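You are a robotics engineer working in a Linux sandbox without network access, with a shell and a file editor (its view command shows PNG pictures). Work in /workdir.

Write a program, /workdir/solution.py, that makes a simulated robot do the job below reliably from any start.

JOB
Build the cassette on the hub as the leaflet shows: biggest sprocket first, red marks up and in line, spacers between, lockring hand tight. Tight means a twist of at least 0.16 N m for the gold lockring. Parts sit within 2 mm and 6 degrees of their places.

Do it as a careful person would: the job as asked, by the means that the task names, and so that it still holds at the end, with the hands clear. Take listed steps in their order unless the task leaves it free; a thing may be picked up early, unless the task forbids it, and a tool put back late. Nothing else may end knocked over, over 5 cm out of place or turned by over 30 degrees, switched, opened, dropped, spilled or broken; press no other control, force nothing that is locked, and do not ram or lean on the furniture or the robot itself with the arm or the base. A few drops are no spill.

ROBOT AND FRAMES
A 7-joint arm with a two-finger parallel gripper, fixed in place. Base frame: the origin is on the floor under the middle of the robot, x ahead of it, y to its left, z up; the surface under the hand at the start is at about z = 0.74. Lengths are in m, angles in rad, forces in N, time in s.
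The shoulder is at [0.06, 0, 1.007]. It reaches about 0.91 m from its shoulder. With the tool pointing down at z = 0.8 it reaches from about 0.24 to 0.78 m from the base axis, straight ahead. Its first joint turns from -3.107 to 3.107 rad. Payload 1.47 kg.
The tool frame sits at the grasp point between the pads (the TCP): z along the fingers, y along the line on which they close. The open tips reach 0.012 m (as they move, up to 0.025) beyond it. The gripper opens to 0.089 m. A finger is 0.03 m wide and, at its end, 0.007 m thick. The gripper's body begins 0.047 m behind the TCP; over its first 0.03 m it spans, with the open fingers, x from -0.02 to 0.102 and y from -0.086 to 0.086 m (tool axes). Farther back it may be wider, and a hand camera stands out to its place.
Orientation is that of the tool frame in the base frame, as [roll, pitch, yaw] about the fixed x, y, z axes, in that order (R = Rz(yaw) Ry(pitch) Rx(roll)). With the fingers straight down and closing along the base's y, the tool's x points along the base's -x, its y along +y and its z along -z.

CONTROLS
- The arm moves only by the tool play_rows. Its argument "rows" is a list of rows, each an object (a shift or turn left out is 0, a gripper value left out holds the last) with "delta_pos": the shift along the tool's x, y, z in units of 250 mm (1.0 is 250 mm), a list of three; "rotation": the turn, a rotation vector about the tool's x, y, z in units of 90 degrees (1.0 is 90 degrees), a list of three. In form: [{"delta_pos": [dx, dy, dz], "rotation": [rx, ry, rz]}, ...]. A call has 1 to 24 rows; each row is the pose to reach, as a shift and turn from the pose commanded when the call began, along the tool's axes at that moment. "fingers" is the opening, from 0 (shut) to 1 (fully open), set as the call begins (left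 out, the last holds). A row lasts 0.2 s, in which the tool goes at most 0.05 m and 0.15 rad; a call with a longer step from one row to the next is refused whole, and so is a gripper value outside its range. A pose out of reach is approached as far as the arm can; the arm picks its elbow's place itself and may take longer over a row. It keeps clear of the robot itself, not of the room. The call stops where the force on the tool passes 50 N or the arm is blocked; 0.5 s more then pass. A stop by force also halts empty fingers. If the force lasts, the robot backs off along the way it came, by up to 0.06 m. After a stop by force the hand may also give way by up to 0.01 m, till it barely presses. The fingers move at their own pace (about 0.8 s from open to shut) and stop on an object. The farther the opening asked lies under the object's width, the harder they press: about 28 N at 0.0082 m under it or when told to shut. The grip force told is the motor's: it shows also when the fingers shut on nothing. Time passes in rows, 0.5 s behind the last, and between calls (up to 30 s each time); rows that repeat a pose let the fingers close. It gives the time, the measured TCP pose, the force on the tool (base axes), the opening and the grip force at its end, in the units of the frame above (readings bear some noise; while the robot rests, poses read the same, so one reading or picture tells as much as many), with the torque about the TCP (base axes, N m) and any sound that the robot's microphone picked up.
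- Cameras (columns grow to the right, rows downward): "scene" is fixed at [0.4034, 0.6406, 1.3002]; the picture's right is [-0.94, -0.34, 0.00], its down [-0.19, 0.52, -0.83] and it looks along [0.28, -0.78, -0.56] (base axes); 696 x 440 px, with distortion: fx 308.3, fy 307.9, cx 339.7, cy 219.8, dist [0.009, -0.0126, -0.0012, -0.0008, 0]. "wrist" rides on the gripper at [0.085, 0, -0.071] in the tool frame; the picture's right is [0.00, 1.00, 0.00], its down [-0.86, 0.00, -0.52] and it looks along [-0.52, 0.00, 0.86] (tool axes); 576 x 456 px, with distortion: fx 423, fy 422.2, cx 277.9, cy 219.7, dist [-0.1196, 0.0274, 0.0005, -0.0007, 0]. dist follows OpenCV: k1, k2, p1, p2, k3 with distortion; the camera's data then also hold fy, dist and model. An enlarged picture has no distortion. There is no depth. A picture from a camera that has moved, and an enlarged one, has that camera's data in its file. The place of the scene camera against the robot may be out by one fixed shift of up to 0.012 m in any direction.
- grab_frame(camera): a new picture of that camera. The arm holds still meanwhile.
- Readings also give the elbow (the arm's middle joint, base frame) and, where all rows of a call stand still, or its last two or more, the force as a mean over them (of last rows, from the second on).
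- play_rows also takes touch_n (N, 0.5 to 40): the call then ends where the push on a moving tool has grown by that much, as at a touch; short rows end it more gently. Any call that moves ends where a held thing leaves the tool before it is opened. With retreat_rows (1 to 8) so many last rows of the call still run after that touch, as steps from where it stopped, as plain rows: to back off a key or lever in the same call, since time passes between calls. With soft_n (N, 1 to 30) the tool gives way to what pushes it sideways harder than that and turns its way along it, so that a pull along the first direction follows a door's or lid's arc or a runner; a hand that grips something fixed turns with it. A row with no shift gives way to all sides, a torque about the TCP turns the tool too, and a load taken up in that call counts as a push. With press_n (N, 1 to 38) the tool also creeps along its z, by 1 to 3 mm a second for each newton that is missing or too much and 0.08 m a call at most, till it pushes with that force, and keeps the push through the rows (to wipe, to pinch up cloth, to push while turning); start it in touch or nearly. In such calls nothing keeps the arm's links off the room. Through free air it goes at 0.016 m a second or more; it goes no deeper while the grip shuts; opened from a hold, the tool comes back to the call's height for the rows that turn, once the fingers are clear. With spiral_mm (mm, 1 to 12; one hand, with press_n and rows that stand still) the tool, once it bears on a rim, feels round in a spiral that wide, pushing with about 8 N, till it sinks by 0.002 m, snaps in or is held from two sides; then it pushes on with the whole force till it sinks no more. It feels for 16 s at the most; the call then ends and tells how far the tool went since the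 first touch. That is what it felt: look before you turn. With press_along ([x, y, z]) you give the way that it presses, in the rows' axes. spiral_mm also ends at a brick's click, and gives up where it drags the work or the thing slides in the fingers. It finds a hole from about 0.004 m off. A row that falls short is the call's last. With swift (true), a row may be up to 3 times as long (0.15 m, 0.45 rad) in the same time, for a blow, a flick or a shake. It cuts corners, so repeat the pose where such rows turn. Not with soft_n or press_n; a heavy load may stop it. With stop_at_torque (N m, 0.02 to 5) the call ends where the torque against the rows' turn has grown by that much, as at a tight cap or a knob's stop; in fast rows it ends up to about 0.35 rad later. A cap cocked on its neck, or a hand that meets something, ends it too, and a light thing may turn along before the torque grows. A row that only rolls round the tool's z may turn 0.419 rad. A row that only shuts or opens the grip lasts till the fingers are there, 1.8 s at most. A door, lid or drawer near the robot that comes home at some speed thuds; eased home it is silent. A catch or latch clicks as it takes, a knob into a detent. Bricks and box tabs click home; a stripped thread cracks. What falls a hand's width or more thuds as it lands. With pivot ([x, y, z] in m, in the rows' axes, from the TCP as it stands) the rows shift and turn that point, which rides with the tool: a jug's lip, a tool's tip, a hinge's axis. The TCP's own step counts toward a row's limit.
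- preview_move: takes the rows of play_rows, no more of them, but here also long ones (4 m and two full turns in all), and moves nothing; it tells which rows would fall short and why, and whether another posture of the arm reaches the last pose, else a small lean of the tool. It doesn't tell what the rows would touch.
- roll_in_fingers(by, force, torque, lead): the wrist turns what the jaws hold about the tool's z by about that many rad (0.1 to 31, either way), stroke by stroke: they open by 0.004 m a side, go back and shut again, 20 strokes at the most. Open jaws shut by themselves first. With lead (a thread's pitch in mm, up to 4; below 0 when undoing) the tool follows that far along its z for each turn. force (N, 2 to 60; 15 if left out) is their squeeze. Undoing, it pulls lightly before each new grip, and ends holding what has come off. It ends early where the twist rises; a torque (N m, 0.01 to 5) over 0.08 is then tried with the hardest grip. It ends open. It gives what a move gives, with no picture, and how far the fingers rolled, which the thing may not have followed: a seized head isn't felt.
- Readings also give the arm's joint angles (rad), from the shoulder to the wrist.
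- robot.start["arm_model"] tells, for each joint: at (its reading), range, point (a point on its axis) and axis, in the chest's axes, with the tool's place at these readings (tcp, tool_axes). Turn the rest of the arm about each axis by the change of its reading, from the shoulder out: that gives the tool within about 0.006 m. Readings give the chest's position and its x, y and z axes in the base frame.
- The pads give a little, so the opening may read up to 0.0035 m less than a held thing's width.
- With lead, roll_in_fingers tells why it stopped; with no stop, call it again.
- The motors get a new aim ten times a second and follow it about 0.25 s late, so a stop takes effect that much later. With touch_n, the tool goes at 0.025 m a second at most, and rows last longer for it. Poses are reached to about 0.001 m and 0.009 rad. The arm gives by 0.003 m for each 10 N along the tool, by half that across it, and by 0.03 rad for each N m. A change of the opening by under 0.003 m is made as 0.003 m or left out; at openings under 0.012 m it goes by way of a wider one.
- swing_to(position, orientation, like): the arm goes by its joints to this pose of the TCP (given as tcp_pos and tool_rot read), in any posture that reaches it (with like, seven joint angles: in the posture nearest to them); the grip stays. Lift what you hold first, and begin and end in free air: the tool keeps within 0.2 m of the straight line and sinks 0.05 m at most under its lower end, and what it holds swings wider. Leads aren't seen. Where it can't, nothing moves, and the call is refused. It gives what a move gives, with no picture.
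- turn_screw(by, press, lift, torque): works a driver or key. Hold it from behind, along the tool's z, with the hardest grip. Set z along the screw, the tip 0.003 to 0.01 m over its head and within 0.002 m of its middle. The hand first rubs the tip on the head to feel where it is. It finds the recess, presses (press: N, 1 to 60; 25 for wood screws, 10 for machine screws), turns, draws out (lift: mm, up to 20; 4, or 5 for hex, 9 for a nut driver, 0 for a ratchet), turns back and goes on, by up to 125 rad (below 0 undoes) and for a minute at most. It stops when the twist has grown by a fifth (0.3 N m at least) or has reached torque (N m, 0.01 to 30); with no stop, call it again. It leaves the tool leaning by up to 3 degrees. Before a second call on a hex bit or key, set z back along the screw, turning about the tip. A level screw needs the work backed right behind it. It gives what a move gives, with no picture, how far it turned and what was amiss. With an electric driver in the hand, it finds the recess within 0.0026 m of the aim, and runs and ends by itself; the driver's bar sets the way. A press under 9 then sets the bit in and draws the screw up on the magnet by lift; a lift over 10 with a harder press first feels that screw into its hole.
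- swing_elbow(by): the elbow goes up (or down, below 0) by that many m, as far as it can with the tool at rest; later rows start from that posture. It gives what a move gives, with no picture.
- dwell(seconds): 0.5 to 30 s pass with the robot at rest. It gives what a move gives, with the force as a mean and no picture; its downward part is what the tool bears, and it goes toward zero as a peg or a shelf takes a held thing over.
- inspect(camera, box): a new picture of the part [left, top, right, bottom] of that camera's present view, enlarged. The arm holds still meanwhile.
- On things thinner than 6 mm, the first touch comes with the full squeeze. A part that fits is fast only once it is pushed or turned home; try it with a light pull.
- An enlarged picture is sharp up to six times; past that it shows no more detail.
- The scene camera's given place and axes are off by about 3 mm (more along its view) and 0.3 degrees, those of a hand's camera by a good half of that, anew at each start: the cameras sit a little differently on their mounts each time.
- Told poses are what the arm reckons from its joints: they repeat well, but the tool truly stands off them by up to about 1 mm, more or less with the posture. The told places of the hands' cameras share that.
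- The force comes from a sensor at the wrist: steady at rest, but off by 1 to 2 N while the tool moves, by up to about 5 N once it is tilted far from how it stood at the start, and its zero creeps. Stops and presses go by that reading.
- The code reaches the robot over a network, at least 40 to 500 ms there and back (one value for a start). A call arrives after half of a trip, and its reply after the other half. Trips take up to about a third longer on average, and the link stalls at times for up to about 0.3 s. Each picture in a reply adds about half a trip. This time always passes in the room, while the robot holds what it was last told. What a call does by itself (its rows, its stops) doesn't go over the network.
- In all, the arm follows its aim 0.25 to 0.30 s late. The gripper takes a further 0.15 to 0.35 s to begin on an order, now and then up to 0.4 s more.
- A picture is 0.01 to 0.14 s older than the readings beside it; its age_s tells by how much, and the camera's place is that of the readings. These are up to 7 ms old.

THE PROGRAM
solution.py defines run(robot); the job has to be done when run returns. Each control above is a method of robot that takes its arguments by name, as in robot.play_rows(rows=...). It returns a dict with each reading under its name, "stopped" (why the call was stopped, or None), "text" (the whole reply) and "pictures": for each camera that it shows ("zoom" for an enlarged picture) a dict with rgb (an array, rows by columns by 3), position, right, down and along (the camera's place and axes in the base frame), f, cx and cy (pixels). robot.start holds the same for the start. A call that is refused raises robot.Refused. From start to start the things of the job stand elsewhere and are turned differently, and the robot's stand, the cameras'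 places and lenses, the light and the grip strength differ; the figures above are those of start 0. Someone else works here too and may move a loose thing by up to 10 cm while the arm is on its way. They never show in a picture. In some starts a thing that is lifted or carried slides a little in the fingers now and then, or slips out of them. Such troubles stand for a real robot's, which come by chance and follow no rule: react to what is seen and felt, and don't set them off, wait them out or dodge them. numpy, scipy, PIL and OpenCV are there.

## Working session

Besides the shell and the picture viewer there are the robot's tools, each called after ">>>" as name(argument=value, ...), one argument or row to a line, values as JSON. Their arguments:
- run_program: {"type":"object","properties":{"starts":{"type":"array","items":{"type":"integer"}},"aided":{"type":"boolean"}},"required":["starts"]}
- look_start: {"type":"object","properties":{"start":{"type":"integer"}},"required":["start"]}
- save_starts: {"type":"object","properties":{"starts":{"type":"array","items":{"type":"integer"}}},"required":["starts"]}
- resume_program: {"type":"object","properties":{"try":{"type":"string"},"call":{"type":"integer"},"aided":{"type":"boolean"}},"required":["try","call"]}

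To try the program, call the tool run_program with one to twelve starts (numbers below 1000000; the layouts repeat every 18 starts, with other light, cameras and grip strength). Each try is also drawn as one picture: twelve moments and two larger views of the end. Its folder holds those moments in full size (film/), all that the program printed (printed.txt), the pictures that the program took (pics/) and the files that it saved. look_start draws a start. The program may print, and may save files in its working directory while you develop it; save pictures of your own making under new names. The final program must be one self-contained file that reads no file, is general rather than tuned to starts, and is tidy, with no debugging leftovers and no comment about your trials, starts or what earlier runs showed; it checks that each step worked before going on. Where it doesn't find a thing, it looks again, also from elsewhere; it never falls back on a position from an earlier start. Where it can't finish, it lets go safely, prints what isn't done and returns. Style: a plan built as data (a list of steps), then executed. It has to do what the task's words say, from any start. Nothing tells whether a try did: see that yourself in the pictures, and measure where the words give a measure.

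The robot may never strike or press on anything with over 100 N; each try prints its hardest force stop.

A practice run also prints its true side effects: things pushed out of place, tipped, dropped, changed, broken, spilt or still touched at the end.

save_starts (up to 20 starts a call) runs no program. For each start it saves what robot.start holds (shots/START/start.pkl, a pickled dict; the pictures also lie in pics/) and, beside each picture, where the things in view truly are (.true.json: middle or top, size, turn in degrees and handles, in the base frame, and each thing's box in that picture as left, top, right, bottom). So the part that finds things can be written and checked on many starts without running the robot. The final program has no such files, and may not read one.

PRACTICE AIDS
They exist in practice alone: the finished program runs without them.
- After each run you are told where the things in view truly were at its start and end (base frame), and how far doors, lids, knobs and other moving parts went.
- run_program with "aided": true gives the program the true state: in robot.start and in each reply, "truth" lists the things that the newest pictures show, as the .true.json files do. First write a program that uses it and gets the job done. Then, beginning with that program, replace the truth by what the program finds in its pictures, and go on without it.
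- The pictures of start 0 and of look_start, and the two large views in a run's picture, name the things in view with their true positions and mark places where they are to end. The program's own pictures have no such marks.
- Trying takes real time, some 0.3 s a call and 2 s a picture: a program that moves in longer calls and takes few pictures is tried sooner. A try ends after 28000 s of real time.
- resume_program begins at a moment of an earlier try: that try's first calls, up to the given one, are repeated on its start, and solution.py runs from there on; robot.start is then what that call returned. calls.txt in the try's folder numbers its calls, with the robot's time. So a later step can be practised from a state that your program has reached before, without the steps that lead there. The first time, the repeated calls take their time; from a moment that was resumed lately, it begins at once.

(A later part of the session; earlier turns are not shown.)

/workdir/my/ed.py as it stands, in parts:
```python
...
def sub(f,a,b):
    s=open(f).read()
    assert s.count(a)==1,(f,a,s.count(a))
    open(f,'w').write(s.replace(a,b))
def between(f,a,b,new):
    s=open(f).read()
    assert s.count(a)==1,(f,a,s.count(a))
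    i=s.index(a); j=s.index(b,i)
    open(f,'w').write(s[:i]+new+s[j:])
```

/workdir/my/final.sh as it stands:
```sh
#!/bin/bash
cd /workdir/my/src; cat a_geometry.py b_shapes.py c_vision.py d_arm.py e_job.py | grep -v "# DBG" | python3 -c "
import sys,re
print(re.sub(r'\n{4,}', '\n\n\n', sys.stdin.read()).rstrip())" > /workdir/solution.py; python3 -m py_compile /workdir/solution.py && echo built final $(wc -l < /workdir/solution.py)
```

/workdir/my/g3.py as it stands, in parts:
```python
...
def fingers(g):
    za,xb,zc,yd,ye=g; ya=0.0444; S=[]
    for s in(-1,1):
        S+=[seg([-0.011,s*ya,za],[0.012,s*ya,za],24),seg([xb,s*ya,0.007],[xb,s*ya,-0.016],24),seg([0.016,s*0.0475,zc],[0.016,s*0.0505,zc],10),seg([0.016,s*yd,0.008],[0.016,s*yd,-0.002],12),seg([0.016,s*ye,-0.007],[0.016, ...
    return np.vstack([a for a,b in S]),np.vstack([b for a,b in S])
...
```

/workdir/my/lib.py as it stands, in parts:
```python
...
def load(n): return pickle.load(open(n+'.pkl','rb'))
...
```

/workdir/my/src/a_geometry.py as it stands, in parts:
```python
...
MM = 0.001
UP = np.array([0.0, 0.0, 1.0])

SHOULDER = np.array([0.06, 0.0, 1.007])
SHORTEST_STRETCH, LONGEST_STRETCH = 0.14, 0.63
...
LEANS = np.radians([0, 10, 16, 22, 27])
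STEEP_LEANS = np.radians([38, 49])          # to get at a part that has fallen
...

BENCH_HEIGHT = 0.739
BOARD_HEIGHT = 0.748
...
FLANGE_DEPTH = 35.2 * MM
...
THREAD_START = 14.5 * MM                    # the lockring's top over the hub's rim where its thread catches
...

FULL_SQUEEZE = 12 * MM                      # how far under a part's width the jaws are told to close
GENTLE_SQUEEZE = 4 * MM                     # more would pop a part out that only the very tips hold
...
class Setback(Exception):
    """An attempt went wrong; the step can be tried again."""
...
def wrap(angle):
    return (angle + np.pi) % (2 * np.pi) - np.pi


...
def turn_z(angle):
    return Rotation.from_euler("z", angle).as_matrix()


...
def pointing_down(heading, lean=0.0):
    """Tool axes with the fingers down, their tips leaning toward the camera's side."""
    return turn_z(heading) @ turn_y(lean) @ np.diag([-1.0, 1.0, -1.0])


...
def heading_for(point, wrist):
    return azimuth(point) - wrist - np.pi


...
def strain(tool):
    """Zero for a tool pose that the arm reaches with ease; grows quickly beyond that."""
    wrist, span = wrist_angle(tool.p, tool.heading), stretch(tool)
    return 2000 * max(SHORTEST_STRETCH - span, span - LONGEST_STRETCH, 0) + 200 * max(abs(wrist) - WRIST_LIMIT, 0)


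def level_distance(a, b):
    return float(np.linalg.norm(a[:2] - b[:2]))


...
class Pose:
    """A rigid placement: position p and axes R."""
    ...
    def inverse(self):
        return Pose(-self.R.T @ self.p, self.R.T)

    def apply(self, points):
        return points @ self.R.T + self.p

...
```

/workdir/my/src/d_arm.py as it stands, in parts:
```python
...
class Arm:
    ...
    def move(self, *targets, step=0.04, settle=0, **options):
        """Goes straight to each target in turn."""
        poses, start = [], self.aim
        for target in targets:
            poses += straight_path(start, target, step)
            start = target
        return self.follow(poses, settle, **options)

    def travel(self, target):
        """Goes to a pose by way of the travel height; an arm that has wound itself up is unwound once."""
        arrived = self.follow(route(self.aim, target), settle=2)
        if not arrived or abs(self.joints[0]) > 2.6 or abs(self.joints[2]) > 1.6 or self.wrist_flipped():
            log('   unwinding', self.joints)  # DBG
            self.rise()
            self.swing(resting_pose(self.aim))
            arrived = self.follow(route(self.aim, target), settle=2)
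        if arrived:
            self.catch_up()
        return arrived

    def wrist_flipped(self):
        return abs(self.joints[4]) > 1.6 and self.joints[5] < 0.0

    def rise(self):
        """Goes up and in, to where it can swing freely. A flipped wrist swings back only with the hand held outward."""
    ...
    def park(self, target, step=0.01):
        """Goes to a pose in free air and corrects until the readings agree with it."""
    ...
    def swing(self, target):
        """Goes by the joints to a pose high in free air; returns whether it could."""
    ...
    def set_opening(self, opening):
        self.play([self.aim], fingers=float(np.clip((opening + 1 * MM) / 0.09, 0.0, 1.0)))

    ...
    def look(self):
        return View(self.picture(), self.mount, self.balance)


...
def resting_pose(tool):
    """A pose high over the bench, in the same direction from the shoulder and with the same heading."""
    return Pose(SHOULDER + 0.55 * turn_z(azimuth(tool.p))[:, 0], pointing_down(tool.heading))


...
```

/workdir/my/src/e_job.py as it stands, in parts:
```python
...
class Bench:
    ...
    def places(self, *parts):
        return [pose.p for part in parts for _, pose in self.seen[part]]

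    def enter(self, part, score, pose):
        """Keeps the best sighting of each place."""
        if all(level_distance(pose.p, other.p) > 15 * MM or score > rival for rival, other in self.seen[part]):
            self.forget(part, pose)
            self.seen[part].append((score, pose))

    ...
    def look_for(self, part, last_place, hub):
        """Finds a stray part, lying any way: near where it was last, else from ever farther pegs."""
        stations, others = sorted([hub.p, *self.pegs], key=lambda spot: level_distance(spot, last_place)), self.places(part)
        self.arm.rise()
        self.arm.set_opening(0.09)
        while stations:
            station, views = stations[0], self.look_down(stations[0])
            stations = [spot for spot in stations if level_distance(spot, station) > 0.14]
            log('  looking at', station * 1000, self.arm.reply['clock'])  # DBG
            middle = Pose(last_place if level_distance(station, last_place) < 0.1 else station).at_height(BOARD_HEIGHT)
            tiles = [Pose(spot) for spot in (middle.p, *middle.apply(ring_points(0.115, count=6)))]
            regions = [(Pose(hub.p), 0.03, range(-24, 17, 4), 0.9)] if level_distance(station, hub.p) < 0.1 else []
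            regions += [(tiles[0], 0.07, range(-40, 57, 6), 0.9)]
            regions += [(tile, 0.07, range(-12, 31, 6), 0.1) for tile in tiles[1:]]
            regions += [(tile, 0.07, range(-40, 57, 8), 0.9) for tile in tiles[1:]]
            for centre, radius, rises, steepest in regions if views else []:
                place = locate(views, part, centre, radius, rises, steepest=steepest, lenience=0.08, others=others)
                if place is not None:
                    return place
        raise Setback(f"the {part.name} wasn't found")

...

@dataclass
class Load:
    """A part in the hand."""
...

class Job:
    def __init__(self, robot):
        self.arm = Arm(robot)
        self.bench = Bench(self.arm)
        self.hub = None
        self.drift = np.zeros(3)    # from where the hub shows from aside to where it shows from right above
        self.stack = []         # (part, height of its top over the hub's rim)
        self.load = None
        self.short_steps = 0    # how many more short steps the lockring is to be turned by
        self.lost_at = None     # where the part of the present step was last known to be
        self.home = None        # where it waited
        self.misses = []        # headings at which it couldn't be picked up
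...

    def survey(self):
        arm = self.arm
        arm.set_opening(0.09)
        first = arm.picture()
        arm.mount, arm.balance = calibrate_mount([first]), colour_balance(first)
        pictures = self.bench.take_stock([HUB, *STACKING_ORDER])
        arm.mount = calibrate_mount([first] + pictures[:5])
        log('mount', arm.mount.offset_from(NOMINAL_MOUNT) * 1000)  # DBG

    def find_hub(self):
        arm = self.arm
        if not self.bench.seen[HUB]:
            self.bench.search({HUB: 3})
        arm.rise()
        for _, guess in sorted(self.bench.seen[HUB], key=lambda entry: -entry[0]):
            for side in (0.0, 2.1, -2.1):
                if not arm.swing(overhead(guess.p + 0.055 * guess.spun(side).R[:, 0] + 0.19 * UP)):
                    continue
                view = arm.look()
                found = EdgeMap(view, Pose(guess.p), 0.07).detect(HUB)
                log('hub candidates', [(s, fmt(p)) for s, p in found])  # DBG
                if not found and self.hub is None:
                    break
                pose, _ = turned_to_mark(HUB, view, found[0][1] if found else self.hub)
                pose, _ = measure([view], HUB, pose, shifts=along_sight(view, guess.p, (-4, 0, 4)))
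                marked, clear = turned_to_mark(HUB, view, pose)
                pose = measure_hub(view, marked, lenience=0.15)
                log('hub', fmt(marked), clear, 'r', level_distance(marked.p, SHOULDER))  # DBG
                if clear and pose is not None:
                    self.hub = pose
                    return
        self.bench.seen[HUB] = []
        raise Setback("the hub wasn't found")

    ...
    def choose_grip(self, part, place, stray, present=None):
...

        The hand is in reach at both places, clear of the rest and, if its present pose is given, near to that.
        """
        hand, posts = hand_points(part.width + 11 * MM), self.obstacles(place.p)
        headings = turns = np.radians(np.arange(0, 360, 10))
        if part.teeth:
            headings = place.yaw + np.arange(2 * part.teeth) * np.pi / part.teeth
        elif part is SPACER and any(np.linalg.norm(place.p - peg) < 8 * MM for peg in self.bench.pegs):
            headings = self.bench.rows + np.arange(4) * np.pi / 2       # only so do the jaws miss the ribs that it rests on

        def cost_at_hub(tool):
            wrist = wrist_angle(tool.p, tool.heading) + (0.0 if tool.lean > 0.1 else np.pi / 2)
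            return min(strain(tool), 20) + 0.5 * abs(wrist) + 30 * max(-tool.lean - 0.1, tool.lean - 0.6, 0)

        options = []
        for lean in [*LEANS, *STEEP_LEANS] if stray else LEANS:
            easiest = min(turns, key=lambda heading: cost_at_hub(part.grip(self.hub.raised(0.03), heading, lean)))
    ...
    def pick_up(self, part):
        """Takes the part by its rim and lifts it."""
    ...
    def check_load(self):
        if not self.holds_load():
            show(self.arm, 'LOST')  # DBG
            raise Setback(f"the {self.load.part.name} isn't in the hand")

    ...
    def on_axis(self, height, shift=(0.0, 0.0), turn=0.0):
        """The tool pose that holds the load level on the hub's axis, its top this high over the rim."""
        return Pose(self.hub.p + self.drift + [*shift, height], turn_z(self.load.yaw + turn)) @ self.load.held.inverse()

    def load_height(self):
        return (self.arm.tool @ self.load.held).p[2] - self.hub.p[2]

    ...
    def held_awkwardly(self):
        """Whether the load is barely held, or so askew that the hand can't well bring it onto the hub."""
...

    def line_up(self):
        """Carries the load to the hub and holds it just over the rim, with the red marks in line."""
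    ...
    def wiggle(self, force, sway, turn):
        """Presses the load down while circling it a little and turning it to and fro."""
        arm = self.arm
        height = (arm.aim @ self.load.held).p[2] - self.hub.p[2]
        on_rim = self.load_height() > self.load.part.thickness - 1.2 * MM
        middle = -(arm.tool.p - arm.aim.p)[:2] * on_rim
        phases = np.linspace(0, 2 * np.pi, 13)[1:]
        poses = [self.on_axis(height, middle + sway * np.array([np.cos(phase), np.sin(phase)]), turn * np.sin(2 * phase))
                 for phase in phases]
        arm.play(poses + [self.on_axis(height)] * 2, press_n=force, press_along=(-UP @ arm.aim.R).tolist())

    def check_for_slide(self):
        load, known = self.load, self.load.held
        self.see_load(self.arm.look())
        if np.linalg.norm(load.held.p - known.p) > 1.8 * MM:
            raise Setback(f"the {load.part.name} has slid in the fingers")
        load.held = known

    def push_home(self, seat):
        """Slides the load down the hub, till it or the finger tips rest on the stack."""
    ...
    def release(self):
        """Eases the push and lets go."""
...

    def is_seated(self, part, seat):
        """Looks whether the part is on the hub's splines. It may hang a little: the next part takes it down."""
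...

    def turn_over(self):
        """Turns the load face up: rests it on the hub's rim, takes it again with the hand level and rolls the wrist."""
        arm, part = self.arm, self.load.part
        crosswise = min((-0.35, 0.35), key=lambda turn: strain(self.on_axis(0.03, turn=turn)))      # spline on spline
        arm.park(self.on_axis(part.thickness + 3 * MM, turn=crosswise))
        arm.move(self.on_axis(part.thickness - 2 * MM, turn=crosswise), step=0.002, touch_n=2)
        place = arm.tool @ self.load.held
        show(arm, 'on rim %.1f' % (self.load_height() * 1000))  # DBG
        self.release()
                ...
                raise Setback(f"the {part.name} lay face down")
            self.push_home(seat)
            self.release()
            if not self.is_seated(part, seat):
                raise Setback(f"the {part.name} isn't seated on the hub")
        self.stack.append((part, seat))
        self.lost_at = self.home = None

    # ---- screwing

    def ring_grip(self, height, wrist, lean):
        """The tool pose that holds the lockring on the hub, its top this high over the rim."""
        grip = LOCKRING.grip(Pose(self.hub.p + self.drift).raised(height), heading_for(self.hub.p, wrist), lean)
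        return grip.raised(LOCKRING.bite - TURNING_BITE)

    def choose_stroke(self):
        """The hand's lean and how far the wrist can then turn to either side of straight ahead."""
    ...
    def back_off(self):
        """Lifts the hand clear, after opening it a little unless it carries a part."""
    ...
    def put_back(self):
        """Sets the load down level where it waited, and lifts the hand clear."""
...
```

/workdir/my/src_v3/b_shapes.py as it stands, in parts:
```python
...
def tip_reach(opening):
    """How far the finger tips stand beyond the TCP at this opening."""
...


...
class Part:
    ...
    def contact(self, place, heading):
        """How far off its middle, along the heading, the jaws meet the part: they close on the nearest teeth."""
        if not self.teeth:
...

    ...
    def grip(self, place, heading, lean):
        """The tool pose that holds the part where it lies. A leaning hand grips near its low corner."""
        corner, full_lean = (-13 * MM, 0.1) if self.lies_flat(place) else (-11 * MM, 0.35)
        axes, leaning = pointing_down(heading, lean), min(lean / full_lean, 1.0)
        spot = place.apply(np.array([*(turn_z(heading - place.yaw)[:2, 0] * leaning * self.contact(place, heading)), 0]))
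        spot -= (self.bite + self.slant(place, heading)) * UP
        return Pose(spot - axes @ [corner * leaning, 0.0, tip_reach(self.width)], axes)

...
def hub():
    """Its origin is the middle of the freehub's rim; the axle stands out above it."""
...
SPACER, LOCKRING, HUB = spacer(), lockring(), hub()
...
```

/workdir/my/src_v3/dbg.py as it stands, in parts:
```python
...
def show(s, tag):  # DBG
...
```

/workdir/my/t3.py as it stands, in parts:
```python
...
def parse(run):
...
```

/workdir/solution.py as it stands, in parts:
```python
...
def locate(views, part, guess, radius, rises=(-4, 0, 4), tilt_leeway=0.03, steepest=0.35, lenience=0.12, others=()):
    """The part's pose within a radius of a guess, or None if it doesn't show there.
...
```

```bash
cd /workdir/my; cp -r src src_v4; python3 - <<'E'
from ed import *
sub('b_shapes.py', '''        spot = place.apply(np.array([*(turn_z(heading - place.yaw)[:2, 0] * leaning * self.contact(place, heading)), 0]))
''', '''        spot = place.apply(turn_z(heading - place.yaw)[:, 0] * leaning * self.contact(place, heading))
''')
sub('e_job.py', '''        stations, others = sorted([hub.p, *self.pegs], key=lambda spot: level_distance(spot, last_place)), self.places(part)
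''', '''        stations = sorted([hub.p, *self.pegs], key=lambda spot: level_distance(spot, last_place))
        others = self.places(part)
''')
sub('e_job.py', '''np.pi / 2       # only so do the jaws miss the ribs that it rests on''', '''np.pi / 2       # between the ribs that it rests on''')
sub('e_job.py', '''        phases = np.linspace(0, 2 * np.pi, 13)[1:]
        poses = [self.on_axis(height, middle + sway * np.array([np.cos(phase), np.sin(phase)]), turn * np.sin(2 * phase))
                 for phase in phases]
''', '''        poses = [self.on_axis(height, middle + sway * turn_z(phase)[:2, 0], turn * np.sin(2 * phase))
                 for phase in np.linspace(0, 2 * np.pi, 13)[1:]]
''')
between('e_job.py', "    def turn_over(self):", "    # ---- screwing", '''    def rest_on_rim(self):
        """Sets the sprocket in the hand down on the hub's rim, spline on spline; returns where it lies."""
        arm, part = self.arm, self.load.part
        crosswise = min((-0.35, 0.35), key=lambda turn: strain(self.on_axis(0.03, turn=turn)))
        arm.park(self.on_axis(part.thickness + 3 * MM, turn=crosswise))
        arm.move(self.on_axis(part.thickness - 2 * MM, turn=crosswise), step=0.002, touch_n=2)
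        place = arm.tool @ self.load.held
        show(arm, 'on rim %.1f' % (self.load_height() * 1000))  # DBG
        self.release()
        self.back_off()
        return place

    def turn_over(self):
        """Turns the load face up: rests it on the hub, takes it again with the hand level and rolls the wrist."""
        arm, part = self.arm, self.load.part
        place = self.rest_on_rim()
        heading = min((heading_for(place.p, wrist) for wrist in (-0.9, 0.9)),
                      key=lambda heading: self.bench.distance_to_pegs(place.p + 0.15 * turn_z(heading)[:, 0]))
        heading += wrap(2 * part.teeth * (place.yaw - heading)) / (2 * part.teeth)
        before, after = pointing_down(heading, 1.52), pointing_down(heading + np.pi, -1.26)
        room = part.thickness - max([top for other, top in self.stack if other.teeth], default=-FLANGE_DEPTH)
        spot = [np.clip(room - 17 * MM, -11 * MM, 8 * MM), 0.0, tip_reach(part.width) - 10 * MM]

        def holding(axes, height):
            return Pose(place.p + height * UP - axes @ spot, axes)

        arm.unwind()
        try:
            upright = min((holding(pointing_down(heading, lean), 0.09) for lean in (*LEANS, *STEEP_LEANS)), key=strain)
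            if not (arm.travel(upright) and arm.move(holding(before, 0.09), settle=1) and arm.joints[5] > 0.5):
                raise Setback("the hand can't be held level")
            arm.move(holding(before, 0.035), step=0.01, settle=2)
            show(arm, 'level'); log(arm.joints)  # DBG
            place = locate([arm.look()], part, place, 6 * MM, steepest=0.1) or place
            if not (arm.park(holding(before, 0.035)) and arm.move(holding(before, 0.0), step=0.003, touch_n=4)):
                raise Setback(f"the level hand doesn't get round the {part.name}")
            arm.set_opening(part.width - FULL_SQUEEZE)
            self.load = Load(part, arm.tool.inverse() @ place, self.hub.yaw)
            show(arm, 'level grip')  # DBG
            self.check_load()
            halfway = before @ turn_z(-np.copysign(np.pi / 2, arm.joints[6]))
            arm.move(holding(before, 0.09), holding(halfway, 0.09), holding(after, 0.09), step=0.015)
            show(arm, 'rolled'); log(arm.joints)  # DBG
            if arm.park(holding(after, 0.045)):
                arm.move(holding(after, 0.003), step=0.003, touch_n=4)
            show(arm, 'lowered %.1f' % (self.load_height() * 1000))  # DBG
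            self.release()
        finally:
            self.back_off()
            arm.rise()

    def fit(self, part, seat):
        """Fetches the part unless it is in the hand, and slides it down to its seat."""
        if self.load is None:
            self.pick_up(part)
        self.load.tries += 1
        if self.home is not None and (self.load.tries > 3 or self.held_awkwardly()):
            self.put_back()
            raise Setback(f"the {part.name} has to be gripped afresh")
        self.line_up()
        if not self.load.face_up:
            self.turn_over()
            raise Setback(f"the {part.name} lay face down")
        self.push_home(seat)
        self.release()

    def put_on(self, part):
        """Adds the part to the stack, and looks that it is seated."""
        top = self.stack[-1][1] if self.stack else -FLANGE_DEPTH
        seat = THREAD_START if part is LOCKRING else top + part.thickness
        lost = self.load is None and self.lost_at is not None
        fell_into_place = lost and level_distance(self.arm.aim.p, self.hub.p) < 0.025 and self.is_seated(part, seat)
        if not fell_into_place:
            self.fit(part, seat)
            if not self.is_seated(part, seat):
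                raise Setback(f"the {part.name} isn't seated on the hub")
        self.stack.append((part, seat))
        self.lost_at = self.home = None

''')
sub('e_job.py', '''    def enter(self, part, score, pose):''', '''    def distance_to_pegs(self, spot):
        return min(level_distance(spot, peg) for peg in self.pegs)

    def enter(self, part, score, pose):''')
sub('d_arm.py', '''            self.rise()
            self.swing(resting_pose(self.aim))
            arrived = self.follow''', '''            self.unwind()
            arrived = self.follow''')
sub('d_arm.py', '''    def wrist_flipped(self):''', '''    def unwind(self):
        self.rise()
        self.swing(resting_pose(self.aim))

    def wrist_flipped(self):''')
sub('e_job.py', '''class Job:
''', '''class Job:
    """The state of the assembly, and the actions that the plan is made of."""

''')
sub('e_job.py', '''    def survey(self):
''', '''    def survey(self):
        """Calibrates the hand camera on the fingers and notes where the parts wait."""
''')
sub('e_job.py', '''    def find_hub(self):
''', '''    def find_hub(self):
        """Measures the hub's place and the direction of its red mark from close by."""
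''')
sub('e_job.py', '''    def check_for_slide(self):
''', '''    def check_for_slide(self):
        """Looks whether pushing has shifted the load in the fingers."""
''')
sub('e_job.py', '''@dataclass
class Step:''', '''# ---------------------------------------------------------------- the plan

@dataclass
class Step:''')
sub('a_geometry.py', "SHOULDER = np", "# the robot\nSHOULDER = np")
sub('a_geometry.py', "BENCH_HEIGHT = 0.739", "# the bench and the parts\nBENCH_HEIGHT = 0.739")
sub('a_geometry.py', "FULL_SQUEEZE = 12", "# the way of working\nFULL_SQUEEZE = 12")
E
./final.sh; awk 'length>120{print FILENAME": "FNR": "length}' /workdir/solution.py; python3 - <<'E'
import ast,re,collections
s=open('/workdir/solution.py').read(); t=ast.parse(s)
names=collections.Counter(re.findall(r'[A-Za-z_]\w*',s))
for n in ast.walk(t):
    if isinstance(n,(ast.FunctionDef,ast.ClassDef)) and names[n.name]<2 and not n.name.startswith('__'): print('unused def',n.name)
    if isinstance(n,ast.alias) and names[(n.asname or n.name)]<2: print('unused import',n.name)
    if isinstance(n,ast.FunctionDef):
        st={x.id for x in ast.walk(n) if isinstance(x,ast.Name) and isinstance(x.ctx,ast.Store)}|{a.arg for a in n.args.args}
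        ld={x.id for x in ast.walk(n) if isinstance(x,ast.Name) and isinstance(x.ctx,ast.Load)}
        if st-ld-{'_','self'}: print(n.name,st-ld)
for n in t.body:
    if isinstance(n,ast.Assign):
        for x in ast.walk(n.targets[0]):
            if isinstance(x,ast.Name) and names[x.id]<2: print('unused const',x.id)
import builtins
defined={x.id for x in ast.walk(t) if isinstance(x,ast.Name) and isinstance(x.ctx,ast.Store)}|{a.arg for a in ast.walk(t) if isinstance(a,ast.arg)}|{n.name for n in ast.walk(t) if isinstance(n,(ast.FunctionDef,ast.ClassDef,ast.ExceptHandler))}|{(n.asname or n.name) for n in ast.walk(t) if isinstance(n,ast.alias)}|set(dir(builtins))
print('undefined',{x.id for x in ast.walk(t) if isinstance(x,ast.Name)}-defined)
E
```

```text
built final 1469
undefined set()
```

```bash
cd /workdir/my; rm -rf src_v4; cp -r src src_v4; cp ../solution.py final_v4.py
```

```text
(no output)
```

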